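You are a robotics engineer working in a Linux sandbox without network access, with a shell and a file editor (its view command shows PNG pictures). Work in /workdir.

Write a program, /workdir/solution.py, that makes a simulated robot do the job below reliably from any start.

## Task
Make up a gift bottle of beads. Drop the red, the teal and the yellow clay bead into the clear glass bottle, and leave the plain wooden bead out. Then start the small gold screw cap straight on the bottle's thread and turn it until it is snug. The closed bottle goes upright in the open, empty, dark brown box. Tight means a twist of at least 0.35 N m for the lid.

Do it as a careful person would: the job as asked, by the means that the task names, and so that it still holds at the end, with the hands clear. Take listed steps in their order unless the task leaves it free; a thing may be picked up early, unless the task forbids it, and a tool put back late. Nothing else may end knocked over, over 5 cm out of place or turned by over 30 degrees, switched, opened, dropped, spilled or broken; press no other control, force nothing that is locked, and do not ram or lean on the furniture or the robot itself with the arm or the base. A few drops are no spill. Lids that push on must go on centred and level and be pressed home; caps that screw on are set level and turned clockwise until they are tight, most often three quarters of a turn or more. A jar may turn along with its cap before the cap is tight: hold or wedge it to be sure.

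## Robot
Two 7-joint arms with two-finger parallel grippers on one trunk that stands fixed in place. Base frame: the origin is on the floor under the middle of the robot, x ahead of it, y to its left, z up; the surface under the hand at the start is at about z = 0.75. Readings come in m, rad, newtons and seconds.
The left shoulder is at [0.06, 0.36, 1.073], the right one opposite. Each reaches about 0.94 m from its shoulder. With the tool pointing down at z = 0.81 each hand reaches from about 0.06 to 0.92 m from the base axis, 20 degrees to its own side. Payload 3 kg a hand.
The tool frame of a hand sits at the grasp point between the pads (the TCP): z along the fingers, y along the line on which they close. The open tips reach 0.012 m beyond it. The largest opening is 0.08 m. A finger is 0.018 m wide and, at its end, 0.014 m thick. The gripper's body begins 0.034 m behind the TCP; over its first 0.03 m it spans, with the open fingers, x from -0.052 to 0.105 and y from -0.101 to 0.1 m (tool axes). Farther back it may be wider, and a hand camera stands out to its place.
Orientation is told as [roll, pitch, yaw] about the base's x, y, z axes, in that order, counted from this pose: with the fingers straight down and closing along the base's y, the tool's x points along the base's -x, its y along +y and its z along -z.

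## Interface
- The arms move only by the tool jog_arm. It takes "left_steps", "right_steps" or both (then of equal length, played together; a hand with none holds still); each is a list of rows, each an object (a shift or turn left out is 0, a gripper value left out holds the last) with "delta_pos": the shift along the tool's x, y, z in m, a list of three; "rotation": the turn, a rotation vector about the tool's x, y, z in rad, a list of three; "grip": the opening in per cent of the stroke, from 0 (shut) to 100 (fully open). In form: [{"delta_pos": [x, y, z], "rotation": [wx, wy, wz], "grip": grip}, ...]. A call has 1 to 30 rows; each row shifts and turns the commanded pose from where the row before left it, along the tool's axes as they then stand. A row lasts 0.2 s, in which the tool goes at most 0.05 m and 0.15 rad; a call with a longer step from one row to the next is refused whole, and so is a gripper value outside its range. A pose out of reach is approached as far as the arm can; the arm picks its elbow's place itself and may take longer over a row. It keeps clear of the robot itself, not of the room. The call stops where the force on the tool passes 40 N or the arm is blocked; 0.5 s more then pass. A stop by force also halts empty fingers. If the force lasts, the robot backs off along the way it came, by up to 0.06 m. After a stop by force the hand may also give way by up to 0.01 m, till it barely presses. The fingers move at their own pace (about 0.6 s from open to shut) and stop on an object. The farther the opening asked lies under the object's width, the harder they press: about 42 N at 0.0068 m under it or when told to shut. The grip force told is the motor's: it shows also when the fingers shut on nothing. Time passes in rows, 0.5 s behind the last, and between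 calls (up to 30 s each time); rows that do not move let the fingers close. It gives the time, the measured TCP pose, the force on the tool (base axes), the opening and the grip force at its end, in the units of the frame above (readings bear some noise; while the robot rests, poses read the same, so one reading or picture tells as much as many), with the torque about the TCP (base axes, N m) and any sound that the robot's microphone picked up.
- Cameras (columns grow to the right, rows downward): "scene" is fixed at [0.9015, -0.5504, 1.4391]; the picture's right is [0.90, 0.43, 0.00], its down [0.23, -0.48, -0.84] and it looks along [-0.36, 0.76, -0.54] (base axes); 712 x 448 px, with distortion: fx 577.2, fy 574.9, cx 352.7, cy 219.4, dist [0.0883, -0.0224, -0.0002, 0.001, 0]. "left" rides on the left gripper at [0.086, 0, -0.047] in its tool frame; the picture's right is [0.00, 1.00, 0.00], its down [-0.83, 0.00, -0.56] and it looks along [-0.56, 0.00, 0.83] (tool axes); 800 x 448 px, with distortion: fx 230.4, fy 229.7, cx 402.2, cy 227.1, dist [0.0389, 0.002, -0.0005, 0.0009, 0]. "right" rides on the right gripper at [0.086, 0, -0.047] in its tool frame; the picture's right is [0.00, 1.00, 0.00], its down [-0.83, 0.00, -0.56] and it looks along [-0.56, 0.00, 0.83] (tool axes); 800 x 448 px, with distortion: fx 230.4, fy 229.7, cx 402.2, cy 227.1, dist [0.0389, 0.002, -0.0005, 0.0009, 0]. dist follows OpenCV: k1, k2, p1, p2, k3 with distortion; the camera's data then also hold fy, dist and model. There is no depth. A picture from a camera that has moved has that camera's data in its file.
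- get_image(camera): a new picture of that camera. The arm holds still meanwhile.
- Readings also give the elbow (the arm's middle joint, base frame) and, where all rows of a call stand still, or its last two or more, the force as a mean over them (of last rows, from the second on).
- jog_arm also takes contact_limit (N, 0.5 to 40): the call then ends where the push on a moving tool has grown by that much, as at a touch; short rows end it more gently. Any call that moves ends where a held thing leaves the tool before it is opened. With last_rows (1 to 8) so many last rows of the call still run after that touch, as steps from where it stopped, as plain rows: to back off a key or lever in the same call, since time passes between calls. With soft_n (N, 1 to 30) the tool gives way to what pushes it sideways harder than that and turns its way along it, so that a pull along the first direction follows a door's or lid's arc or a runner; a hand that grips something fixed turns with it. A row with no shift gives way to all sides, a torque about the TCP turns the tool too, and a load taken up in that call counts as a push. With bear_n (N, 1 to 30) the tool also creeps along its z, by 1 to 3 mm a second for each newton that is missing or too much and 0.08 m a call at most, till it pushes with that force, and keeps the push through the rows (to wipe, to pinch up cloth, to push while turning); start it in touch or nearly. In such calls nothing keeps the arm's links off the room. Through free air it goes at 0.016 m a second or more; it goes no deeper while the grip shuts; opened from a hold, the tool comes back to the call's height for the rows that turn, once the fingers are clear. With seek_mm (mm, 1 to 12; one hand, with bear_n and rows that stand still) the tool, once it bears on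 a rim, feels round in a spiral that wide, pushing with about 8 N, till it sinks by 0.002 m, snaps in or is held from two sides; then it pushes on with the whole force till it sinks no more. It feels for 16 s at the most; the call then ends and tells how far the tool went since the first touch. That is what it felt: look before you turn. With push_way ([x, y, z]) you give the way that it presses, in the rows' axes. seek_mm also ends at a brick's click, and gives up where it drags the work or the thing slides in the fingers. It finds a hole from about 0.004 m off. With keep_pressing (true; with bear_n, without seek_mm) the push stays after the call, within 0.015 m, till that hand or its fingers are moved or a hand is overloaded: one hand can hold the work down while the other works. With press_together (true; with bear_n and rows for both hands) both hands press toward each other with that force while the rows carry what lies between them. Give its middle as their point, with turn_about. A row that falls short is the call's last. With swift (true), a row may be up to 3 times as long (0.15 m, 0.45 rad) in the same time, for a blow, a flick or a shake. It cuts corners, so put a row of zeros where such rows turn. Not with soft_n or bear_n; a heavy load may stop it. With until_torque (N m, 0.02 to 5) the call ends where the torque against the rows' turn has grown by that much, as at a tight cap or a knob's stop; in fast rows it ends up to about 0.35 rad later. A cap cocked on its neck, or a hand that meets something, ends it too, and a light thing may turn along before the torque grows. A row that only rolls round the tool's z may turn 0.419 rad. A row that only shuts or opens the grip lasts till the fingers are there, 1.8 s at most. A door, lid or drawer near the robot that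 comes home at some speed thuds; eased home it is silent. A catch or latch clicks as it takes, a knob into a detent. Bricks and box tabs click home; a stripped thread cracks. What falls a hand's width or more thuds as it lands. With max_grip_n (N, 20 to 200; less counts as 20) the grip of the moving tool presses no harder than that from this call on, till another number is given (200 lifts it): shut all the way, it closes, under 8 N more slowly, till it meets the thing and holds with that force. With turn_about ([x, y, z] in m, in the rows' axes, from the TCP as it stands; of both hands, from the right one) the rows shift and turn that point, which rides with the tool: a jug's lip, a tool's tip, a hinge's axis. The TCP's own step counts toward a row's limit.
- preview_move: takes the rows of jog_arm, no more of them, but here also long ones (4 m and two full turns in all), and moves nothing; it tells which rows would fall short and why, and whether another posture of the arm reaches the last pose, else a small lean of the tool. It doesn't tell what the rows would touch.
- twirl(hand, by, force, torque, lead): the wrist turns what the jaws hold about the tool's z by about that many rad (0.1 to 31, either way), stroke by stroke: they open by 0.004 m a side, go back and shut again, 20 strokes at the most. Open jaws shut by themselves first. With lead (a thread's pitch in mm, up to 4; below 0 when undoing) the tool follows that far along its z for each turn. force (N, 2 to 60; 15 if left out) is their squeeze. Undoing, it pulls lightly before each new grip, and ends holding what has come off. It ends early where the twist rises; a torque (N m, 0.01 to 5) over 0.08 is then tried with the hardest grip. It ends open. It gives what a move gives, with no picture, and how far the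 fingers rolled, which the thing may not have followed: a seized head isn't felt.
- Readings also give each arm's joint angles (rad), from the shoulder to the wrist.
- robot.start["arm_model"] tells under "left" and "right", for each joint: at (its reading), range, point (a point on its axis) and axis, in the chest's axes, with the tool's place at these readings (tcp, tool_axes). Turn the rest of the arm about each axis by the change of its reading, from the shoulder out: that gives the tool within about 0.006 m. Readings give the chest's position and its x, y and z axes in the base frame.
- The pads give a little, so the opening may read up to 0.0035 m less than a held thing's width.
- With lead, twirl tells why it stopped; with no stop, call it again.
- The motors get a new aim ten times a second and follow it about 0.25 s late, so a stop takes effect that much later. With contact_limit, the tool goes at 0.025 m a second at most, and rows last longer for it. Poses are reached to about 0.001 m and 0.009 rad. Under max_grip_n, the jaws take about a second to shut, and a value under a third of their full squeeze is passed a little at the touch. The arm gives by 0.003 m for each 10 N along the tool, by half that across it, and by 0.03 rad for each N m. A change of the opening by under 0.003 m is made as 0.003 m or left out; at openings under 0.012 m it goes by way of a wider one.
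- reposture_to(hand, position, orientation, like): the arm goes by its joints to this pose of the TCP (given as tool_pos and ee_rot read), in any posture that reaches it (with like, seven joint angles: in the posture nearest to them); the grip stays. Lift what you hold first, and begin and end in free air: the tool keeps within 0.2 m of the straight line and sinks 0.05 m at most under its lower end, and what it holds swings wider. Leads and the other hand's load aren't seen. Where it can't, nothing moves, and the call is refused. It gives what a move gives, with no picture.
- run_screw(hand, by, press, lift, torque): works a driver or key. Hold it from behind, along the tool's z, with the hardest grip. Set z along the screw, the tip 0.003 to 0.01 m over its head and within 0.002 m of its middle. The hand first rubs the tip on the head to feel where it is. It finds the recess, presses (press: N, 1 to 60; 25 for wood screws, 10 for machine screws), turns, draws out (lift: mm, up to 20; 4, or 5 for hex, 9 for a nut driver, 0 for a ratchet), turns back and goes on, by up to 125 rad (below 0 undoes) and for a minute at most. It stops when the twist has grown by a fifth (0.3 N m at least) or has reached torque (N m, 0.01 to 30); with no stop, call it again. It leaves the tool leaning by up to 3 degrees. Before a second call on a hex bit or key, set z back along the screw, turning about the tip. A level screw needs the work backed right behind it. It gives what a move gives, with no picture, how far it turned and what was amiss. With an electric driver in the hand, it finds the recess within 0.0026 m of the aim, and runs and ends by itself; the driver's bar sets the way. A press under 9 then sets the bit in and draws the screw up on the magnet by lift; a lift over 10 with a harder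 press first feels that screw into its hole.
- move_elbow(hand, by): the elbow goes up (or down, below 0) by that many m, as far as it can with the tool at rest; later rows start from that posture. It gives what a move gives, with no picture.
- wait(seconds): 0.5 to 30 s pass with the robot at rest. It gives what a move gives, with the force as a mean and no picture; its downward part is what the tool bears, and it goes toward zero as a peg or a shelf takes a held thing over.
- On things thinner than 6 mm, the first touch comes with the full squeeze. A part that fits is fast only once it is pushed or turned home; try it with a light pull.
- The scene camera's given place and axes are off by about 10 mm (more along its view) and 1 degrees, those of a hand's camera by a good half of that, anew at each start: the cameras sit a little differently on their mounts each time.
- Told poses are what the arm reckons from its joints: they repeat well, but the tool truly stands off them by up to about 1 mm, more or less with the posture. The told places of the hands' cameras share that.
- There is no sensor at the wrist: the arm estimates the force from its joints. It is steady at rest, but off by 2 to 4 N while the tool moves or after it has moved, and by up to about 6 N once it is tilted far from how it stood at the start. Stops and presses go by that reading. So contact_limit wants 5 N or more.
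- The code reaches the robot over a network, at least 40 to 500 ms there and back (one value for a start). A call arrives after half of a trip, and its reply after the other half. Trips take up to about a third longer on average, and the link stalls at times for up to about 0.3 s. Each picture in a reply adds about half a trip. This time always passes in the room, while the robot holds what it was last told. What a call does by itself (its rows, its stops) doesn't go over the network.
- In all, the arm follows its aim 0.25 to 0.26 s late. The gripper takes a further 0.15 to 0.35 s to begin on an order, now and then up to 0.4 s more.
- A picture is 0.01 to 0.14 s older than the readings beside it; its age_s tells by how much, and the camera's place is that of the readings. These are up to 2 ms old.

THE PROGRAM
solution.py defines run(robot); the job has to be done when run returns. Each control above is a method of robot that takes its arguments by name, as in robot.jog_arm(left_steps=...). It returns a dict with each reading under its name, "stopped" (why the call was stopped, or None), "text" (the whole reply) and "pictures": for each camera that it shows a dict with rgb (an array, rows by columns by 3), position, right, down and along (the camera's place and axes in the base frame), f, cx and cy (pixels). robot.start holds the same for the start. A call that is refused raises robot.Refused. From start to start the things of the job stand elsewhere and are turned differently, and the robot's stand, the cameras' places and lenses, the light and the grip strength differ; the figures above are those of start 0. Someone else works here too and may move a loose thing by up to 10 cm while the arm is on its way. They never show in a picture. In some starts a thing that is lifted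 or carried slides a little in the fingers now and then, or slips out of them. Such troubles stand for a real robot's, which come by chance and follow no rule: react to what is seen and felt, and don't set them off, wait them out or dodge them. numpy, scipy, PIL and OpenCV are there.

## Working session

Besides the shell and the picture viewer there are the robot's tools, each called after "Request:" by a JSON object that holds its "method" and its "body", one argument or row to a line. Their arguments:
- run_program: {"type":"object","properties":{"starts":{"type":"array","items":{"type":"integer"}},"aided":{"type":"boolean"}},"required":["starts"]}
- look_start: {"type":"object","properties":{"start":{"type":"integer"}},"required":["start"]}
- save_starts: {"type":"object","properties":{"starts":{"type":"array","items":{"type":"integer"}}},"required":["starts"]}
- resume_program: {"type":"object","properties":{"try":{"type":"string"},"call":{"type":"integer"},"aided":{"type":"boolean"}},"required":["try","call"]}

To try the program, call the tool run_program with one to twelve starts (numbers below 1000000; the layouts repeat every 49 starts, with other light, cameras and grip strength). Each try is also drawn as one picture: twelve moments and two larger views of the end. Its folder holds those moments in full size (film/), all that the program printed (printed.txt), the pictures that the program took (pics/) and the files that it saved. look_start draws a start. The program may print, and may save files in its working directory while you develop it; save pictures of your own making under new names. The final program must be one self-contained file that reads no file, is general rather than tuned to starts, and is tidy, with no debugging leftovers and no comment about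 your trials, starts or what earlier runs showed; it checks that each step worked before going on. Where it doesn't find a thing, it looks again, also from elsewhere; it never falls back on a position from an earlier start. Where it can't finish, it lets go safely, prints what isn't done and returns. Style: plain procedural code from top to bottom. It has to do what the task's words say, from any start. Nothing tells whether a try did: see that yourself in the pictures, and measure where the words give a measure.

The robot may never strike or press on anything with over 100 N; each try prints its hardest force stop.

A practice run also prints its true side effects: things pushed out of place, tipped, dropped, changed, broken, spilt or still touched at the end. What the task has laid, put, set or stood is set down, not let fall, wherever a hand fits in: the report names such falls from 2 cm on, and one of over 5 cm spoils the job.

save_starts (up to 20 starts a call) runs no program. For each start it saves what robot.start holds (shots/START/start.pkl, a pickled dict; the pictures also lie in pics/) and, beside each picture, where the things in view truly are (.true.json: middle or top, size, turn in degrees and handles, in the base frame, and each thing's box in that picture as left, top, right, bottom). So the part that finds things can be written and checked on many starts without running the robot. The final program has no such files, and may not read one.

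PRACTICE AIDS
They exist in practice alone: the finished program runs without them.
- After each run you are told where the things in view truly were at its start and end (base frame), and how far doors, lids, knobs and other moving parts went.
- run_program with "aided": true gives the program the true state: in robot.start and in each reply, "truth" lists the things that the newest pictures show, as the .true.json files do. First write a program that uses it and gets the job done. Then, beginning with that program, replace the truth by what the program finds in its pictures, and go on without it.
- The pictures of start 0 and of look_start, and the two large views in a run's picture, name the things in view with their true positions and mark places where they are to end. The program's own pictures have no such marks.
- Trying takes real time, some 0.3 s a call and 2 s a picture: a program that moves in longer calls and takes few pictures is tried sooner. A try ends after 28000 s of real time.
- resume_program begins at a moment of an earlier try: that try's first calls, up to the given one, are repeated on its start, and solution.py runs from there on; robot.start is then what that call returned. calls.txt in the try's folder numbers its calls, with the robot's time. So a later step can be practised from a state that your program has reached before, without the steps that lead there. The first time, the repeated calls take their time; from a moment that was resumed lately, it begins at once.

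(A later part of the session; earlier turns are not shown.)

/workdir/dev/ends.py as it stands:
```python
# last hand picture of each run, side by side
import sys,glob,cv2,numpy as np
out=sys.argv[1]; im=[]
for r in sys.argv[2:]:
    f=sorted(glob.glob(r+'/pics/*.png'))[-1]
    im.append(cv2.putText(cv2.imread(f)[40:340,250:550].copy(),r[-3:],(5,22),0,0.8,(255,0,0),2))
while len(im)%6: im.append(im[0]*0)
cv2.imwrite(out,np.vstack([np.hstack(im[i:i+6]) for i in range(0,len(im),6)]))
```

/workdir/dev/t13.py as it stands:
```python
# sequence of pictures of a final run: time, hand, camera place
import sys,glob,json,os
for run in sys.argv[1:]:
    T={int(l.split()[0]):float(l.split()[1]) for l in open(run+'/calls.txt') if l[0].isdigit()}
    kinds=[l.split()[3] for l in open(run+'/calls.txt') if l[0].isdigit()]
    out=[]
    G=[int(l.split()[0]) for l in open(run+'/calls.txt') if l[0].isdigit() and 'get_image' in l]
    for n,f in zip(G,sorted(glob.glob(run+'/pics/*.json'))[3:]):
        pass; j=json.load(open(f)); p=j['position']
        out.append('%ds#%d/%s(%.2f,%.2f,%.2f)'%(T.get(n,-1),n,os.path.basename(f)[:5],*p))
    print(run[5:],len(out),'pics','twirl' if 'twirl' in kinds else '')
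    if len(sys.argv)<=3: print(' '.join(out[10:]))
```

Request:
{"method": "run_program", "body": {
  "starts": [724,725,726,727,728,729,730,731,732,733,734,761]
}}

```text
start 724: the program ran to its end; ended at 330 s after 212 calls; force stops 0; side effects: none; picture: runs/076_start724/film.png
truly, at the start (base frame, m): clay bead middle [0.535, 0.008, 0.758], turned 1.0 degrees; gift bottle middle [0.621, -0.05, 0.814], turned -165.0 degrees; clay bead middle [0.726, -0.162, 0.758], turned -84.0 degrees; clay bead middle [0.748, -0.342, 0.758], turned -33.0 degrees; kraft gift box inside top [0.661, 0.275, 0.752], turned -60.0 degrees; kraft gift box middle [0.661, 0.275, 0.765], turned -60.0 degrees; wood bead middle [0.59, -0.33, 0.758], turned 0.0 degrees; lid middle [0.67, 0.05, 0.758], turned 0.0 degrees
truly, at the end (base frame, m): clay bead middle [0.655, 0.284, 0.764], turned 29.0 degrees; gift bottle middle [0.66, 0.276, 0.816], turned -166.0 degrees; clay bead middle [0.664, 0.258, 0.766], turned -86.0 degrees; clay bead middle [0.676, 0.277, 0.764], turned -17.0 degrees; kraft gift box inside top [0.661, 0.275, 0.752], turned -60.0 degrees; lid middle [0.66, 0.276, 0.875], turned 156.0 degrees; wood bead middle [0.59, -0.33, 0.758], turned 0.0 degrees; kraft gift box middle [0.661, 0.275, 0.765], turned -60.0 degrees
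truly, parts that move: glue gun trigger slides from 0 (shut) to 14 (open) mm: -0 at the start, -0 to -0 on the way, -0 at the end; roller embosser plate slides from 0 (shut) to 250 (open) mm: 0 at the start, 0 to 0 on the way, 0 at the end; roller embosser folder turns from 0 (shut) to 110 (open) degrees: -0 at the start, -0 to -0 on the way, -0 at the end; resin lamp start button slides from 0 (shut) to 2 (open) mm: -0 at the start, -0 to -0 on the way, -0 at the end
done

start 725: the program ran to its end; ended at 640 s after 362 calls; force stops 0; side effects: none; picture: runs/076_start725/film.png
truly, at the start (base frame, m): clay bead middle [0.566, 0.178, 0.758], turned -118.0 degrees; gift bottle middle [0.624, -0.091, 0.814], turned -160.0 degrees; clay bead middle [0.584, -0.295, 0.758], turned -51.0 degrees; clay bead middle [0.701, -0.275, 0.758], turned 155.0 degrees; kraft gift box inside top [0.664, 0.295, 0.752], turned -48.0 degrees; wood bead middle [0.59, -0.33, 0.758], turned 0.0 degrees; kraft gift box middle [0.664, 0.295, 0.765], turned -48.0 degrees; lid middle [0.67, 0.05, 0.758], turned 0.0 degrees
truly, at the end (base frame, m): clay bead middle [0.664, 0.313, 0.764], turned -132.0 degrees; gift bottle middle [0.663, 0.296, 0.816], turned -160.0 degrees; clay bead middle [0.669, 0.278, 0.766], turned -146.0 degrees; clay bead middle [0.654, 0.294, 0.766], turned -59.0 degrees; kraft gift box inside top [0.664, 0.295, 0.752], turned -48.0 degrees; lid middle [0.663, 0.296, 0.875], turned 137.0 degrees; wood bead middle [0.59, -0.33, 0.758], turned 0.0 degrees; kraft gift box middle [0.664, 0.295, 0.765], turned -48.0 degrees
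truly, parts that move: glue gun trigger slides from 0 (shut) to 14 (open) mm: -0 at the start, -0 to -0 on the way, -0 at the end; resin lamp start button slides from 0 (shut) to 2 (open) mm: -0 at the start, -0 to -0 on the way, -0 at the end
done

start 726: the program ran to its end; ended at 336 s after 214 calls; force stops 0; side effects: none; picture: runs/076_start726/film.png
truly, at the start (base frame, m): clay bead middle [0.557, -0.182, 0.758], turned -120.0 degrees; gift bottle middle [0.735, -0.169, 0.814], turned -76.0 degrees; clay bead middle [0.637, -0.098, 0.758], turned 147.0 degrees; clay bead middle [0.749, -0.397, 0.758], turned 30.0 degrees; kraft gift box inside top [0.572, 0.336, 0.752], turned 27.0 degrees; lid middle [0.67, 0.0, 0.758], turned 0.0 degrees; wooden plaque middle [0.815, 0.115, 0.756], turned -90.0 degrees; separated paint bottle middle [0.895, 0.15, 0.8], turned -90.0 degrees; separated paint bottle middle [0.94, 0.2, 0.8], turned -90.0 degrees; kraft gift box middle [0.572, 0.336, 0.765], turned 27.0 degrees
truly, at the end (base frame, m): clay bead middle [0.559, 0.321, 0.764], turned -172.0 degrees; gift bottle middle [0.571, 0.335, 0.816], turned -76.0 degrees; clay bead middle [0.586, 0.343, 0.766], turned -152.0 degrees; clay bead middle [0.566, 0.352, 0.766], turned -174.0 degrees; kraft gift box inside top [0.572, 0.336, 0.752], turned 27.0 degrees; lid middle [0.571, 0.335, 0.875], turned -66.0 degrees; kraft gift box middle [0.572, 0.336, 0.765], turned 27.0 degrees; wood bead middle [0.59, -0.38, 0.758], turned 0.0 degrees
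truly, parts that move: paint shaker power switch turns from -7 (shut) to 7 (open) degrees: -7 at the start, -7 to -7 on the way, -7 at the end; roller embosser plate slides from 0 (shut) to 250 (open) mm: 0 at the start, 0 to 0 on the way, 0 at the end; roller embosser folder turns from 0 (shut) to 110 (open) degrees: -0 at the start, -0 to -0 on the way, -0 at the end
done

start 727: the program ran to its end; ended at 613 s after 356 calls; force stops 0; side effects: none; picture: runs/076_start727/film.png
truly, at the start (base frame, m): clay bead middle [0.597, -0.147, 0.758], turned 161.0 degrees; gift bottle middle [0.708, -0.357, 0.814], turned -132.0 degrees; clay bead middle [0.709, -0.223, 0.758], turned -155.0 degrees; clay bead middle [0.615, -0.294, 0.758], turned -163.0 degrees; kraft gift box inside top [0.644, 0.094, 0.752], turned -88.0 degrees; kraft gift box middle [0.644, 0.094, 0.765], turned -88.0 degrees; wood bead middle [0.59, -0.38, 0.758], turned 0.0 degrees; lid middle [0.67, 0.0, 0.758], turned 0.0 degrees
truly, at the end (base frame, m): clay bead middle [0.651, 0.079, 0.764], turned 136.0 degrees; gift bottle middle [0.646, 0.095, 0.816], turned -134.0 degrees; clay bead middle [0.63, 0.104, 0.766], turned 159.0 degrees; clay bead middle [0.661, 0.102, 0.766], turned 54.0 degrees; kraft gift box inside top [0.644, 0.094, 0.752], turned -88.0 degrees; wood bead middle [0.59, -0.38, 0.758], turned 0.0 degrees; lid middle [0.646, 0.095, 0.875], turned -173.0 degrees
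truly, parts that move: paint shaker power switch turns from -7 (shut) to 7 (open) degrees: -7 at the start, -7 to -7 on the way, -7 at the end; roller embosser plate slides from 0 (shut) to 250 (open) mm: 0 at the start, 0 to 0 on the way, 0 at the end; roller embosser folder turns from 0 (shut) to 110 (open) degrees: -0 at the start, -0 to -0 on the way, -0 at the end
done

start 728: the program ran to its end; ended at 379 s after 217 calls; force stops 0; side effects: none; picture: runs/076_start728/film.png
truly, at the start (base frame, m): clay bead middle [0.611, 0.088, 0.758], turned -139.0 degrees; gift bottle middle [0.607, -0.256, 0.814], turned -133.0 degrees; clay bead middle [0.583, -0.061, 0.758], turned 9.0 degrees; clay bead middle [0.708, -0.467, 0.758], turned -128.0 degrees; kraft gift box inside top [0.587, 0.188, 0.752], turned 88.0 degrees; kraft gift box middle [0.587, 0.188, 0.765], turned 88.0 degrees; lid middle [0.67, 0.0, 0.758], turned 0.0 degrees; wood bead middle [0.59, -0.38, 0.758], turned 0.0 degrees; wooden plaque middle [0.815, 0.115, 0.756], turned -90.0 degrees
truly, at the end (base frame, m): clay bead middle [0.578, 0.2, 0.764], turned -117.0 degrees; gift bottle middle [0.587, 0.185, 0.816], turned -133.0 degrees; clay bead middle [0.603, 0.174, 0.766], turned -106.0 degrees; clay bead middle [0.585, 0.177, 0.766], turned 77.0 degrees; kraft gift box inside top [0.587, 0.188, 0.752], turned 88.0 degrees; lid middle [0.587, 0.185, 0.875], turned 78.0 degrees; wood bead middle [0.59, -0.38, 0.758], turned 0.0 degrees; kraft gift box middle [0.587, 0.188, 0.765], turned 88.0 degrees
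truly, parts that move: paint shaker power switch turns from -7 (shut) to 7 (open) degrees: -7 at the start, -7 to -7 on the way, -7 at the end; roller embosser folder turns from 0 (shut) to 110 (open) degrees: -0 at the start, -0 to -0 on the way, -0 at the end; roller embosser plate slides from 0 (shut) to 250 (open) mm: 0 at the start, 0 to 0 on the way, 0 at the end; roller embosser roller bearing slides from 0 (shut) to 5 (open) mm: -0 at the start, -0 to -0 on the way, -0 at the end; roller embosser roller turns from 0 (shut) to 360 (open) degrees: -0 at the start, -0 to -0 on the way, -0 at the end
done

start 729: the program ran to its end; ended at 456 s after 229 calls; force stops 0; side effects: none; picture: runs/076_start729/film.png
truly, at the start (base frame, m): clay bead middle [0.758, -0.141, 0.758], turned 91.0 degrees; gift bottle middle [0.582, 0.043, 0.814], turned -113.0 degrees; clay bead middle [0.557, -0.053, 0.758], turned -109.0 degrees; clay bead middle [0.72, -0.07, 0.758], turned -76.0 degrees; kraft gift box inside top [0.788, 0.306, 0.752], turned -62.0 degrees; lid middle [0.67, 0.05, 0.758], turned 0.0 degrees; wood bead middle [0.59, -0.33, 0.758], turned 0.0 degrees; kraft gift box middle [0.788, 0.306, 0.765], turned -62.0 degrees; wooden plaque middle [0.815, 0.165, 0.756], turned -90.0 degrees
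truly, at the end (base frame, m): clay bead middle [0.771, 0.314, 0.764], turned 124.0 degrees; gift bottle middle [0.788, 0.306, 0.816], turned -115.0 degrees; clay bead middle [0.795, 0.321, 0.766], turned -66.0 degrees; clay bead middle [0.805, 0.303, 0.766], turned -138.0 degrees; kraft gift box inside top [0.788, 0.306, 0.752], turned -62.0 degrees; wood bead middle [0.59, -0.33, 0.758], turned 0.0 degrees; lid middle [0.788, 0.306, 0.875], turned 80.0 degrees
truly, parts that move: glue gun trigger slides from 0 (shut) to 14 (open) mm: -0 at the start, -0 to -0 on the way, -0 at the end; resin lamp start button slides from 0 (shut) to 2 (open) mm: -0 at the start, -0 to -0 on the way, -0 at the end; paint shaker power switch turns from -7 (shut) to 7 (open) degrees: -7 at the start, -7 to -7 on the way, -7 at the end
done

start 730: the program ran to its end; ended at 419 s after 255 calls; force stops 0; side effects: gift bottle/cap on the floor; picture: runs/076_start730/film.png
truly, at the start (base frame, m): clay bead middle [0.702, 0.044, 0.758], turned -56.0 degrees; gift bottle middle [0.554, 0.125, 0.814], turned -84.0 degrees; clay bead middle [0.602, -0.378, 0.758], turned 106.0 degrees; clay bead middle [0.673, -0.425, 0.758], turned -126.0 degrees; kraft gift box inside top [0.725, 0.452, 0.752], turned 64.0 degrees; lid middle [0.67, 0.1, 0.758], turned 0.0 degrees; wood bead middle [0.59, -0.28, 0.758], turned 0.0 degrees; wooden plaque middle [0.815, 0.215, 0.756], turned -90.0 degrees
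truly, at the end (base frame, m): clay bead middle [0.671, -0.068, 0.762], turned -13.0 degrees; gift bottle middle [0.669, -0.085, 0.814], turned -79.0 degrees; clay bead middle [0.683, -0.098, 0.762], turned -16.0 degrees; clay bead middle [0.664, -0.103, 0.764], turned 87.0 degrees; kraft gift box inside top [0.725, 0.452, 0.752], turned 64.0 degrees; wood bead middle [0.59, -0.28, 0.758], turned 0.0 degrees; kraft gift box middle [0.725, 0.452, 0.765], turned 64.0 degrees
truly, parts that move: glue gun trigger slides from 0 (shut) to 14 (open) mm: -0 at the start, -0 to -0 on the way, -0 at the end; roller embosser folder turns from 0 (shut) to 110 (open) degrees: -0 at the start, -0 to -0 on the way, -0 at the end; roller embosser plate slides from 0 (shut) to 250 (open) mm: 0 at the start, 0 to 0 on the way, 0 at the end; roller embosser roller bearing slides from 0 (shut) to 5 (open) mm: -0 at the start, -0 to -0 on the way, -0 at the end; roller embosser roller turns from 0 (shut) to 360 (open) degrees: -0 at the start, -0 to -0 on the way, -0 at the end; glue gun base power switch turns from -7 (shut) to 7 (open) degrees: -7 at the start, -7 to -7 on the way, -7 at the end
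stopped, because the cap is nowhere to be seen; not done: cap on tight, bottle into the box

start 731: the program ran to its end; ended at 1696 s after 883 calls; force stops 0; side effects: none; picture: runs/076_start731/film.png
truly, at the start (base frame, m): clay bead middle [0.583, -0.109, 0.758], turned 126.0 degrees; gift bottle middle [0.725, -0.22, 0.814], turned -83.0 degrees; clay bead middle [0.617, -0.289, 0.758], turned 135.0 degrees; clay bead middle [0.527, -0.106, 0.758], turned -168.0 degrees; kraft gift box inside top [0.647, 0.2, 0.752], turned 3.0 degrees; wood bead middle [0.59, -0.33, 0.758], turned 0.0 degrees; lid middle [0.67, 0.05, 0.758], turned 0.0 degrees; kraft gift box middle [0.647, 0.2, 0.765], turned 3.0 degrees; gift tag middle [0.83, -0.395, 0.751], turned -90.0 degrees
truly, at the end (base frame, m): clay bead middle [0.661, -0.09, 0.762], turned -168.0 degrees; gift bottle middle [0.652, -0.1, 0.814], turned -86.0 degrees; clay bead middle [0.641, -0.087, 0.764], turned -7.0 degrees; clay bead middle [0.638, -0.106, 0.764], turned 17.0 degrees; kraft gift box inside top [0.647, 0.2, 0.752], turned 3.0 degrees; wood bead middle [0.59, -0.33, 0.758], turned 0.0 degrees; kraft gift box middle [0.647, 0.2, 0.765], turned 3.0 degrees
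truly, parts that move: glue gun trigger slides from 0 (shut) to 14 (open) mm: -0 at the start, -0 to -0 on the way, -0 at the end
stopped, because the cap couldn't be set upright; not done: cap on tight, bottle into the box

start 732: the program ran to its end; ended at 350 s after 228 calls; force stops 0; side effects: none; picture: runs/076_start732/film.png
truly, at the start (base frame, m): clay bead middle [0.742, 0.115, 0.758], turned 65.0 degrees; gift bottle middle [0.709, -0.214, 0.814], turned -132.0 degrees; clay bead middle [0.818, -0.3, 0.758], turned 40.0 degrees; clay bead middle [0.821, -0.024, 0.758], turned 123.0 degrees; kraft gift box inside top [0.599, 0.19, 0.752], turned 73.0 degrees; wood bead middle [0.64, -0.33, 0.758], turned 0.0 degrees; kraft gift box middle [0.599, 0.19, 0.765], turned 73.0 degrees
truly, at the end (base frame, m): clay bead middle [0.61, 0.206, 0.764], turned 115.0 degrees; gift bottle middle [0.601, 0.191, 0.816], turned -133.0 degrees; clay bead middle [0.608, 0.174, 0.766], turned -77.0 degrees; clay bead middle [0.595, 0.191, 0.766], turned -82.0 degrees; kraft gift box inside top [0.599, 0.19, 0.752], turned 73.0 degrees; lid middle [0.601, 0.191, 0.875], turned 86.0 degrees; wood bead middle [0.64, -0.33, 0.758], turned 0.0 degrees; kraft gift box middle [0.599, 0.19, 0.765], turned 73.0 degrees
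truly, parts that move: roller embosser plate slides from 0 (shut) to 250 (open) mm: 0 at the start, 0 to 0 on the way, 0 at the end
done

start 733: the program ran to its end; ended at 411 s after 242 calls; force stops 0; side effects: none; picture: runs/076_start733/film.png
truly, at the start (base frame, m): clay bead middle [0.817, -0.066, 0.758], turned 93.0 degrees; gift bottle middle [0.704, -0.14, 0.814], turned 14.0 degrees; clay bead middle [0.639, -0.399, 0.758], turned 104.0 degrees; clay bead middle [0.7, -0.338, 0.758], turned -16.0 degrees; kraft gift box inside top [0.643, 0.371, 0.752], turned -25.0 degrees; wood bead middle [0.64, -0.33, 0.758], turned 0.0 degrees; kraft gift box middle [0.643, 0.371, 0.765], turned -25.0 degrees; lid middle [0.72, 0.05, 0.758], turned 0.0 degrees
truly, at the end (base frame, m): clay bead middle [0.661, 0.368, 0.766], turned -172.0 degrees; gift bottle middle [0.644, 0.372, 0.816], turned 13.0 degrees; clay bead middle [0.645, 0.391, 0.764], turned -110.0 degrees; clay bead middle [0.647, 0.354, 0.766], turned 170.0 degrees; kraft gift box inside top [0.643, 0.371, 0.752], turned -25.0 degrees; lid middle [0.644, 0.372, 0.875], turned 79.0 degrees; kraft gift box middle [0.643, 0.371, 0.765], turned -25.0 degrees; wood bead middle [0.64, -0.33, 0.758], turned 0.0 degrees
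truly, parts that move: glue gun base power switch turns from -7 (shut) to 7 (open) degrees: -7 at the start, -7 to -7 on the way, -7 at the end; roller embosser folder turns from 0 (shut) to 110 (open) degrees: -0 at the start, -0 to -0 on the way, -0 at the end; roller embosser plate slides from 0 (shut) to 250 (open) mm: 0 at the start, 0 to 0 on the way, 0 at the end
done

start 734: the program ran to its end; ended at 570 s after 390 calls; force stops 0; side effects: kraft box tipped; gift bottle tipped; kraft box was pushed out of place; picture: runs/076_start734/film.png
truly, at the start (base frame, m): clay bead middle [0.73, -0.146, 0.758], turned -149.0 degrees; gift bottle middle [0.646, -0.271, 0.814], turned 47.0 degrees; clay bead middle [0.569, -0.345, 0.758], turned -131.0 degrees; clay bead middle [0.608, -0.179, 0.758], turned 64.0 degrees; kraft gift box inside top [0.588, 0.244, 0.752], turned 79.0 degrees; kraft gift box middle [0.588, 0.244, 0.765], turned 79.0 degrees; lid middle [0.67, 0.0, 0.758], turned 0.0 degrees; wooden plaque middle [0.815, 0.115, 0.756], turned -90.0 degrees; separated paint bottle middle [0.895, 0.15, 0.8], turned -90.0 degrees; separated paint bottle middle [0.94, 0.2, 0.8], turned -90.0 degrees; wood bead middle [0.59, -0.38, 0.758], turned 0.0 degrees; filled resin mould middle [0.82, 0.37, 0.758], turned -90.0 degrees
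truly, at the end (base frame, m): gift bottle middle [0.585, 0.244, 0.782], turned -8.0 degrees; kraft gift box inside top [0.579, 0.177, 0.8], turned -78.0 degrees; lid middle [0.592, 0.303, 0.78], turned 0.0 degrees; wood bead middle [0.59, -0.38, 0.758], turned 0.0 degrees; kraft gift box middle [0.58, 0.19, 0.8], turned -78.0 degrees
truly, parts that move: paint shaker power switch turns from -7 (shut) to 7 (open) degrees: -7 at the start, -7 to -7 on the way, -7 at the end; glue gun base power switch turns from -7 (shut) to 7 (open) degrees: -7 at the start, -7 to -7 on the way, -7 at the end; glue gun trigger slides from 0 (shut) to 14 (open) mm: -0 at the start, -0 to -0 on the way, -0 at the end
stopped, because the box is nowhere to be seen; not done: bottle into the box

start 761: the program ran to its end; ended at 408 s after 265 calls; force stops 0; side effects: none; picture: runs/076_start761/film.png
truly, at the start (base frame, m): clay bead middle [0.752, 0.114, 0.758], turned -19.0 degrees; gift bottle middle [0.785, -0.041, 0.814], turned -48.0 degrees; clay bead middle [0.572, -0.099, 0.758], turned 28.0 degrees; clay bead middle [0.782, -0.298, 0.758], turned 122.0 degrees; kraft gift box inside top [0.733, 0.347, 0.752], turned 118.0 degrees
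truly, at the end (base frame, m): clay bead middle [0.714, 0.353, 0.764], turned 164.0 degrees; gift bottle middle [0.731, 0.349, 0.816], turned -48.0 degrees; clay bead middle [0.737, 0.365, 0.766], turned 78.0 degrees; clay bead middle [0.736, 0.342, 0.766], turned 61.0 degrees; kraft gift box inside top [0.733, 0.347, 0.752], turned 118.0 degrees; lid middle [0.731, 0.349, 0.875], turned -145.0 degrees; wood bead middle [0.64, -0.33, 0.758], turned 0.0 degrees; kraft gift box middle [0.733, 0.347, 0.765], turned 118.0 degrees
truly, parts that move: glue gun base power switch turns from -7 (shut) to 7 (open) degrees: -7 at the start, -7 to -7 on the way, -7 at the end; roller embosser plate slides from 0 (shut) to 250 (open) mm: 0 at the start, 0 to 0 on the way, 0 at the end; resin lamp start button slides from 0 (shut) to 2 (open) mm: -0 at the start, -0 to -0 on the way, -0 at the end
done
```

```bash
cd /workdir; python dev/t13.py runs/076* | tr '\n' ';'; python dev/ends.py dev/v440.png runs/076*
```

```text
076_start724 33 pics ;076_start725 58 pics ;076_start726 33 pics ;076_start727 39 pics ;076_start728 33 pics ;076_start729 33 pics ;076_start730 51 pics ;076_start731 152 pics ;076_start732 33 pics ;076_start733 35 pics ;076_start734 59 pics ;076_start761 35 pics ;
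```

View /workdir/dev/v440.png

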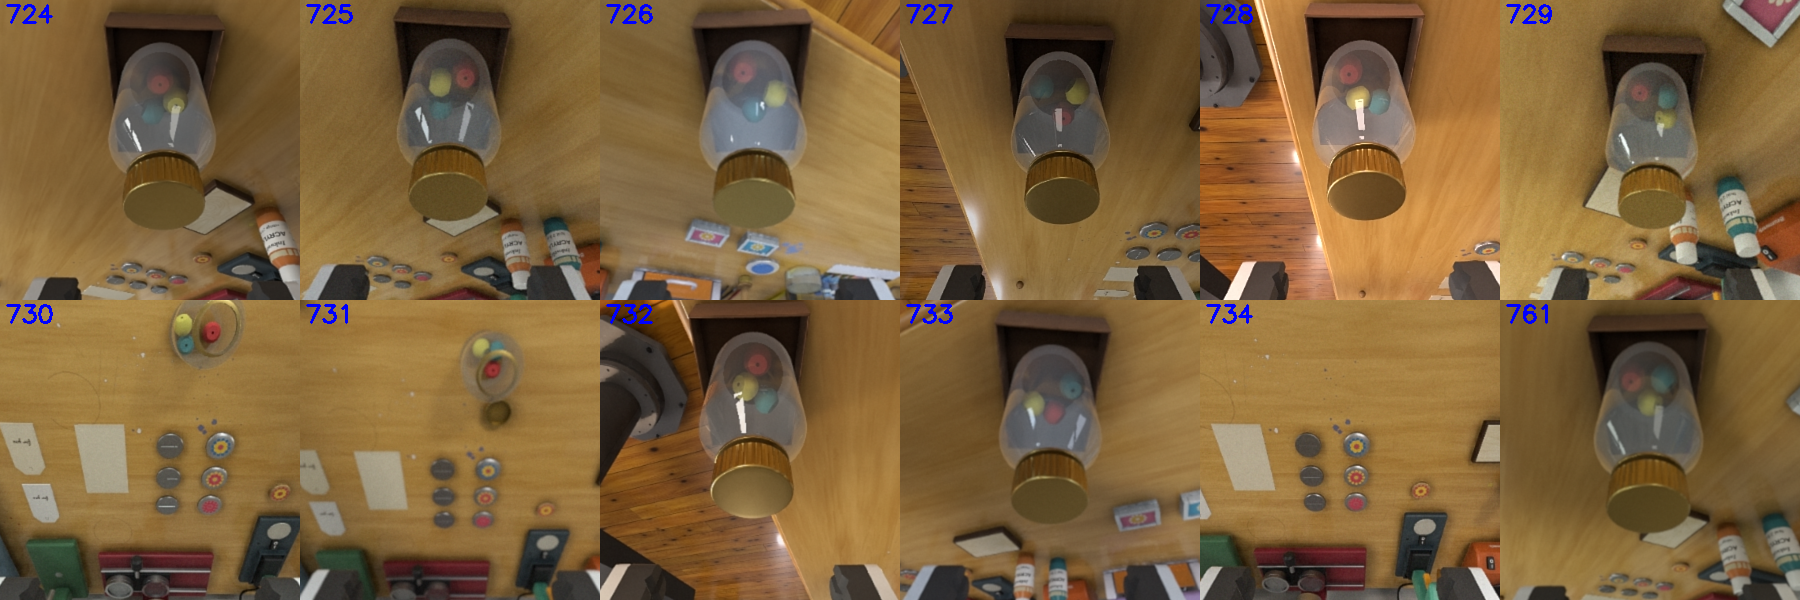

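```bash
cd /workdir && for s in 730 734; do python dev/t13.py runs/076_start$s | cut -c1-1500; done; python dev/t13.py runs/076_start731 | tr ' ' '\n' | awk 'NR>14 && NR<62' | tr '\n' ' '; echo; python dev/t13.py runs/076_start725 runs/076_start727 | cut -c1-1700; cat dev/rp.py | head -40
```

```text
076_start730 51 pics 
74s#44/054_l(0.47,0.16,0.98) 96s#56/069_l(0.59,-0.05,0.98) 103s#61/075_l(0.67,0.13,0.98) 121s#70/087_l(0.58,-0.08,0.98) 127s#75/093_l(0.58,-0.08,0.94) 130s#78/096_l(0.58,-0.08,0.98) 142s#84/103_r(0.52,-0.38,0.98) 159s#92/113_r(0.58,-0.09,0.98) 163s#95/117_r(0.58,-0.09,0.94) 169s#101/123_r(0.58,-0.09,0.98) 174s#105/128_r(0.59,-0.42,0.98) 192s#113/137_r(0.58,-0.09,0.98) 196s#116/141_r(0.58,-0.09,0.94) 201s#121/146_r(0.58,-0.09,0.98) 204s#124/150_r(0.59,-0.12,0.98) 214s#130/156_l(0.59,0.13,0.98) 267s#154/184_r(0.59,-0.12,0.98) 278s#161/191_l(0.60,0.14,0.98) 282s#165/196_l(0.60,0.14,1.06) 284s#168/199_l(0.52,0.17,1.06) 288s#172/203_l(0.65,0.12,1.06) 295s#177/208_l(0.47,0.32,1.11) 299s#181/213_l(0.54,0.15,1.03) 304s#184/216_l(0.57,0.17,1.03) 308s#188/220_l(0.51,-0.00,1.11) 311s#191/223_l(0.61,0.14,1.11) 320s#197/230_r(0.47,-0.32,1.11) 323s#200/233_r(0.55,-0.15,1.03) 328s#203/236_r(0.57,-0.17,1.03) 332s#207/241_r(0.51,-0.00,1.11) 336s#211/245_r(0.61,-0.14,1.11) 355s#218/253_l(0.52,0.32,1.11) 359s#222/257_l(0.60,0.15,1.03) 363s#224/259_l(0.62,0.17,1.03) 367s#228/263_l(0.56,-0.00,1.11) 372s#232/268_l(0.66,0.14,1.11) 380s#238/274_r(0.52,-0.32,1.11) 383s#241/277_r(0.60,-0.15,1.03) 389s#245/282_r(0.62,-0.17,1.03) 392s#248/285_r(0.56,-0.00,1.11) 395s#250/287_r(0.66,-0.14,1.11)
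076_start734 59 pics 
67s#42/050_r(0.56,-0.28,0.98) 94s#56/069_r(0.48,0.10,0.98) 100s#61/075_r(0.65,-0.17,0.98) 117s#69/085_r(0.48,0.11,0.98) 119s#71/087_r(0.48,0.11,0.94) 122s#74/091_r(0.48,0.11,0.98) 126s#77/094_r(0.49,-0.32,0.98) 145s#87/106_r(0.48,0.11,0.98) 148s#89/108_r(0.48,0.11,0.94) 151s#93/113_r(0.48,0.11,0.98) 155s#97/117_r(0.53,-0.21,0.98) 171s#104/125_r(0.48,0.11,0.98) 173s#106/128_r(0.48,0.11,0.94) 177s#110/132_r(0.48,0.11,0.98) 182s#115/137_r(0.50,0.05,0.98) 196s#121/144_l(0.73,-0.06,0.98) 240s#139/166_r(0.56,0.03,0.95) 251s#147/175_l(0.48,0.08,0.98) 405s#254/290_l(0.60,0.34,0.96) 410s#259/296_l(0.58,0.20,0.96) 420s#266/303_l(0.60,0.34,0.94) 455s#294/333_l(0.57,0.20,0.95) 459s#298/337_l(0.58,0.20,1.03) 462s#302/341_l(0.58,0.28,1.04) 465s#306/345_l(0.57,0.14,1.04) 469s#309/348_l(0.61,0.34,0.95) 471s#311/350_l(0.61,0.34,1.04) 474s#315/354_l(0.62,0.42,1.04) 478s#319/359_l(0.59,0.28,1.03) 482s#321/361_l(0.47,0.32,1.11) 485s#324/364_l(0.55,0.15,1.03) 489s#327/367_l(0.57,0.17,1.03) 491s#329/369_l(0.51,0.00,1.11) 493s#331/371_l(0.61,0.14,1.11) 500s#336/376_r(0.47,-0.32,1.11) 503s#338/379_r(0.55,-0.15,1.03) 508s#341/382_r(0.57,-0.17,1.03) 510s#343/384_r(0.52,-0.00,1.11) 515s#347/388_r(0.61,-0.14,1.11) 523s#352/393_l(0.52,0.32,1.11) 527s#356/397_l(0.60,0.15,1.03) 530s#358/400_l(0.62,0.17,1.03) 534s#362/404_l(0.56,-0.00,1.11) 537s#365/407_l(0.66,0.14,1.11) 545s#372/414_r(0.52,-0.32,1.11) 549s#376/418_r(0.60,-0.15,1.03) 552s#378/420_r(0.62,-0.17,1.03) 555s#381/423_r(0.56,-0.00,1.11) 559s#385/4
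221s#119/145_r(0.57,-0.10,0.98) 226s#123/150_r(0.57,-0.10,0.94) 232s#128/155_r(0.57,-0.10,0.98) 235s#131/158_r(0.45,-0.15,0.98) 255s#140/169_r(0.57,-0.10,0.98) 259s#143/172_r(0.57,-0.10,0.94) 263s#147/176_r(0.57,-0.10,0.98) 267s#150/180_r(0.57,-0.13,0.98) 282s#158/189_l(0.73,0.11,0.98) 335s#181/215_r(0.57,-0.14,0.98) 350s#189/224_l(0.73,0.10,0.98) 401s#210/247_r(0.57,-0.14,0.98) 416s#217/255_l(0.73,0.10,0.98) 430s#224/262_r(0.57,-0.14,0.98) 441s#229/268_l(0.75,0.08,0.98) 495s#254/295_r(0.63,-0.17,0.95) 510s#264/306_l(0.58,-0.02,0.98) 564s#291/334_r(0.58,-0.14,0.98) 576s#297/341_l(0.75,0.08,0.98) 624s#317/362_r(0.62,-0.17,0.95) 639s#327/373_l(0.58,-0.02,0.98) 684s#348/395_l(0.64,0.11,0.98) 712s#362/410_l(0.63,0.14,0.98) 727s#370/418_r(0.58,-0.14,0.98) 739s#377/425_l(0.65,0.15,0.98) 787s#398/447_r(0.62,-0.17,0.95) 803s#408/458_l(0.58,-0.02,0.98) 849s#434/485_r(0.58,-0.13,0.98) 859s#440/491_l(0.65,0.15,0.98) 861s#442/493_l(0.65,0.15,1.06) 864s#444/495_l(0.63,0.23,1.06) 870s#448/499_l(0.66,0.09,1.06) 877s#453/504_l(0.47,0.32,1.11) 882s#457/509_l(0.55,0.15,1.03) 889s#461/513_l(0.57,0.17,1.03) 893s#464/516_l(0.51,-0.00,1.11) 896s#467/519_l(0.61,0.14,1.11) 908s#474/526_r(0.47,-0.32,1.11) 911s#476/528_r(0.55,-0.15,1.03) 915s#478/530_r(0.57,-0.17,1.03) 920s#482/534_r(0.51,-0.00,1.11) 922s#484/536_r(0.61,-0.14,1.11) 960s#496/549_l(0.47,0.32,1.11) 964s#499/552_l(0.55,0.15,1.03) 971s#503/556_l(0.57,0.17,1.03) 974s#505/558_l(0.51,-0.00,1.11) 978s#509/562_l(0.61,0.14,1.11) 
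076_start725 58 pics 
69s#41/049_l(0.48,0.21,0.98) 86s#49/059_l(0.54,-0.09,0.98) 91s#54/065_l(0.54,-0.09,0.94) 95s#58/070_l(0.54,-0.09,0.98) 108s#65/079_r(0.53,-0.22,0.98) 125s#74/090_r(0.54,-0.09,0.98) 129s#77/093_r(0.54,-0.09,0.94) 134s#82/099_r(0.54,-0.09,0.98) 137s#85/102_r(0.61,-0.29,0.98) 154s#93/112_r(0.54,-0.09,0.98) 157s#96/116_r(0.54,-0.09,0.94) 161s#100/120_r(0.54,-0.09,0.98) 164s#103/123_r(0.55,-0.13,0.98) 175s#109/130_l(0.74,0.09,0.98) 217s#126/151_r(0.55,-0.13,0.98) 229s#133/159_l(0.60,0.13,0.98) 232s#137/163_l(0.60,0.13,1.06) 234s#139/165_l(0.52,0.16,1.06) 236s#141/167_l(0.65,0.11,1.06) 243s#146/173_l(0.47,0.32,1.11) 246s#148/175_l(0.55,0.15,1.03) 251s#152/179_l(0.57,0.17,1.03) 255s#155/183_l(0.51,0.00,1.11) 258s#158/186_l(0.61,0.14,1.11) 268s#165/194_r(0.47,-0.32,1.11) 271s#167/196_r(0.55,-0.15,1.03) 274s#169/198_r(0.57,-0.17,1.03) 278s#172/201_r(0.51,0.00,1.11) 280s#174/203_r(0.61,-0.14,1.11) 389s#222/257_l(0.47,0.32,1.11) 391s#224/259_l(0.55,0.15,1.03) 396s#227/262_l(0.57,0.17,1.03) 399s#230/265_l(0.51,0.00,1.11) 403s#234/269_l(0.61,0.14,1.11) 413s#240/276_r(0.47,-0.32,1.11) 417s#244/280_r(0.55,-0.15,1.03) 422s#248/284_r(0.57,-0.17,1.03) 427s#252/288_r(0.51,-0.00,1.11) 430s#255/291_r(0.61,-0.14,1.11) 441s#258/295_r(0.54,-0.13,0.98) 452s#264/301_l(0.67,0.15,0.98) 497s#286/325_r(0.60,-0.16,0.95) 507s#291/330_l(0.54,-0.09,0.98) 600s#335/377_l(0.60,0.36,0.95) 606s#339/381_l(0.56,-0.02,0.95) 622s#349/392_l(0.60,0.36,0.94) 635s#358/401_l(0.60,0.36,0.95) 636s#359/402_l(0.60,0.36,0.95)
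076_start727 39 pics 
66s#34/043_r(0.62,-0.36,0.98) 80s#43/054_r(0.62,-0.35,0.98) 81s#45/056_r(0.62,-0.36,0.98) 112s#59/074_r(0.48,0.05,0.98) 118s#62/078_r(0.52,-0.18,0.98) 138s#72/090_r(0.48,0.05,0.98) 144s#77/095_r(0.48,0.05,0.94) 148s#81/100_r(0.48,0.05,0.98) 160s#87/107_l(0.49,0.09,0.98) 186s#101/124_l(0.52,-0.10,0.98) 199s#106/130_r(0.74,-0.30,0.98) 220s#116/141_r(0.74,-0.30,0.98) 225s#120/146_r(0.80,-0.14,0.98) 244s#126/153_r(0.51,-0.14,0.98) 249s#130/157_r(0.51,-0.14,0.94) 253s#134/162_r(0.51,-0.14,0.98) 258s#138/166_r(0.57,-0.37,0.98) 280s#150/179_r(0.51,-0.14,0.98) 283s#152/181_r(0.51,-0.14,0.94) 289s#157/187_r(0.51,-0.14,0.98) 295s#162/192_r(0.52,-0.18,0.98) 308s#170/201_l(0.73,0.06,0.98) 356s#191/225_r(0.57,-0.22,0.95) 367s#197/231_l(0.51,-0.14,0.98) 572s#332/374_l(0.64,0.19,0.95) 579s#337/380_l(0.59,-0.05,0.95) 592s#345/388_l(0.64,0.19,0.94) 606s#352/396_l(0.64,0.19,0.96) 607s#353/397_l(0.64,0.19,0.96)
import pickle,sys,numpy as np
R=pickle.load(open('runs/%s/replies.pkl'%sys.argv[1],'rb')); h=sys.argv[2]
for i in range(int(sys.argv[3]),int(sys.argv[4])+1):
    r=R[i][1]
    if h+'_tool_pos' not in r: print(i,R[i][0]); continue
    tr=[(np.round(t['centre'],4).tolist(),t['tilt']) for t in r.get('truth') or [] if t['name']==(sys.argv[5] if len(sys.argv)>5 else 'gift bottle')]
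    print(i,R[i][0][:3],r['time_s'],r[h+'_tool_pos'],r[h+'_ee_rot'],'F',r[h+'_ft_force'],'T',r[h+'_ft_torque'],r[h+'_finger_gap'],r[h+'_grasp_force'],(r['stopped'] or '')[:70],tr,[l for l in r['text'].split('\n') if 'sound' in l or 'heard' in l])
```

View /workdir/runs/076_start734/film.png

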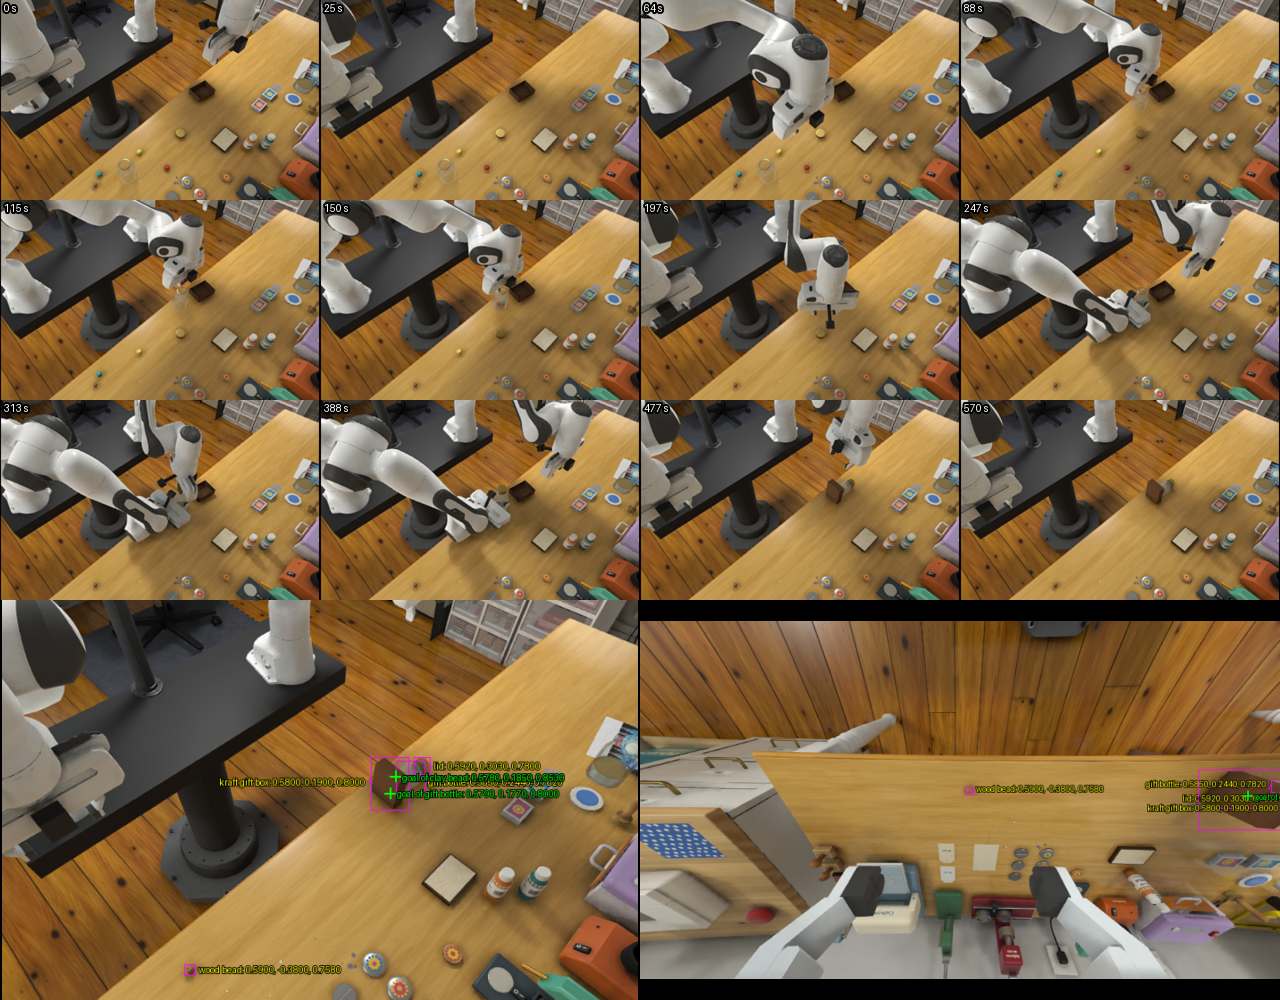

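```bash
cd /workdir; ls runs/076_start734/ runs/076_start734/pics; sed -n 255,340p runs/076_start734/calls.txt | cut -c1-200; cat runs/076_start734/printed.txt
```

```text
runs/076_start734/:
calls.txt
film
film.png
pics
printed.txt
solution.py

runs/076_start734/pics:
000_left.json
000_left.png
000_right.json
000_right.png
000_scene.json
000_scene.png
006_left.json
006_left.png
008_left.json
008_left.png
011_left.json
011_left.png
015_left.json
015_left.png
019_left.json
019_left.png
028_right.json
028_right.png
032_right.json
032_right.png
037_right.json
037_right.png
040_right.json
040_right.png
044_right.json
044_right.png
050_right.json
050_right.png
069_right.json
069_right.png
075_right.json
075_right.png
085_right.json
085_right.png
087_right.json
087_right.png
091_right.json
091_right.png
094_right.json
094_right.png
106_right.json
106_right.png
108_right.json
108_right.png
113_right.json
113_right.png
117_right.json
117_right.png
125_right.json
125_right.png
128_right.json
128_right.png
132_right.json
132_right.png
137_right.json
137_right.png
144_left.json
144_left.png
166_right.json
166_right.png
175_left.json
175_left.png
290_left.json
290_left.png
296_left.json
296_left.png
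303_left.json
303_left.png
333_left.json
333_left.png
337_left.json
337_left.png
341_left.json
341_left.png
345_left.json
345_left.png
348_left.json
348_left.png
350_left.json
350_left.png
354_left.json
354_left.png
359_left.json
359_left.png
361_left.json
361_left.png
364_left.json
364_left.png
367_left.json
367_left.png
369_left.json
369_left.png
371_left.json
371_left.png
376_right.json
376_right.png
379_right.json
379_right.png
382_right.json
382_right.png
384_right.json
384_right.png
388_right.json
388_right.png
393_left.json
393_left.png
397_left.json
397_left.png
400_left.json
400_left.png
404_left.json
404_left.png
407_left.json
407_left.png
414_right.json
414_right.png
418_right.json
418_right.png
420_right.json
420_right.png
423_right.json
423_right.png
428_right.json
428_right.png
255 407.2 s jog_arm
256 408.6 s jog_arm
257 409.5 s jog_arm
258 410.3 s jog_arm
259 410.4 s get_image
260 411.4 s jog_arm
261 414.1 s jog_arm
262 415.7 s jog_arm
263 417.4 s jog_arm
264 419.9 s jog_arm
265 420.7 s jog_arm
266 420.9 s get_image
267 422.9 s jog_arm
268 424.1 s jog_arm
269 425.0 s jog_arm
270 425.8 s jog_arm
271 426.9 s jog_arm
272 427.7 s jog_arm
273 428.6 s jog_arm
274 430.5 s jog_arm
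275 431.7 s jog_arm
276 432.8 s jog_arm
277 433.6 s jog_arm
278 434.7 s jog_arm
279 435.5 s jog_arm
280 436.5 s jog_arm
281 438.5 s jog_arm
282 439.5 s jog_arm
283 442.2 s jog_arm
284 443.3 s jog_arm
285 444.5 s jog_arm
286 445.8 s jog_arm
287 446.6 s jog_arm
288 449.8 s jog_arm
289 451.5 s jog_arm
290 452.3 s jog_arm
291 453.3 s jog_arm
292 454.1 s jog_arm
293 455.0 s jog_arm
294 455.1 s get_image
295 457.0 s jog_arm
296 458.6 s jog_arm
297 459.5 s jog_arm
298 459.6 s get_image
299 460.8 s jog_arm
300 461.6 s jog_arm
301 462.4 s jog_arm
302 462.5 s get_image
303 464.1 s jog_arm
304 464.9 s jog_arm
305 465.8 s jog_arm
306 465.9 s get_image
307 467.3 s jog_arm
308 469.1 s jog_arm
309 469.2 s get_image
310 470.9 s jog_arm
311 471.0 s get_image
312 472.7 s jog_arm
313 473.6 s jog_arm
314 474.4 s jog_arm
315 474.7 s get_image
316 476.6 s jog_arm
317 477.4 s jog_arm
318 478.3 s jog_arm
319 478.4 s get_image
320 482.1 s jog_arm
321 482.2 s get_image
322 484.3 s jog_arm
323 485.1 s jog_arm
324 485.2 s get_image
325 488.5 s jog_arm
326 489.4 s jog_arm
327 489.5 s get_image
328 491.6 s jog_arm
329 491.7 s get_image
330 493.4 s jog_arm
331 493.6 s get_image
332 496.3 s jog_arm
333 497.1 s jog_arm
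334 497.9 s jog_arm
335 500.4 s jog_arm
336 500.5 s get_image
337 503.6 s jog_arm
338 503.7 s get_image
339 507.0 s jog_arm
340 507.8 s jog_arm
stopped, because the box is nowhere to be seen; not done: bottle into the box
```

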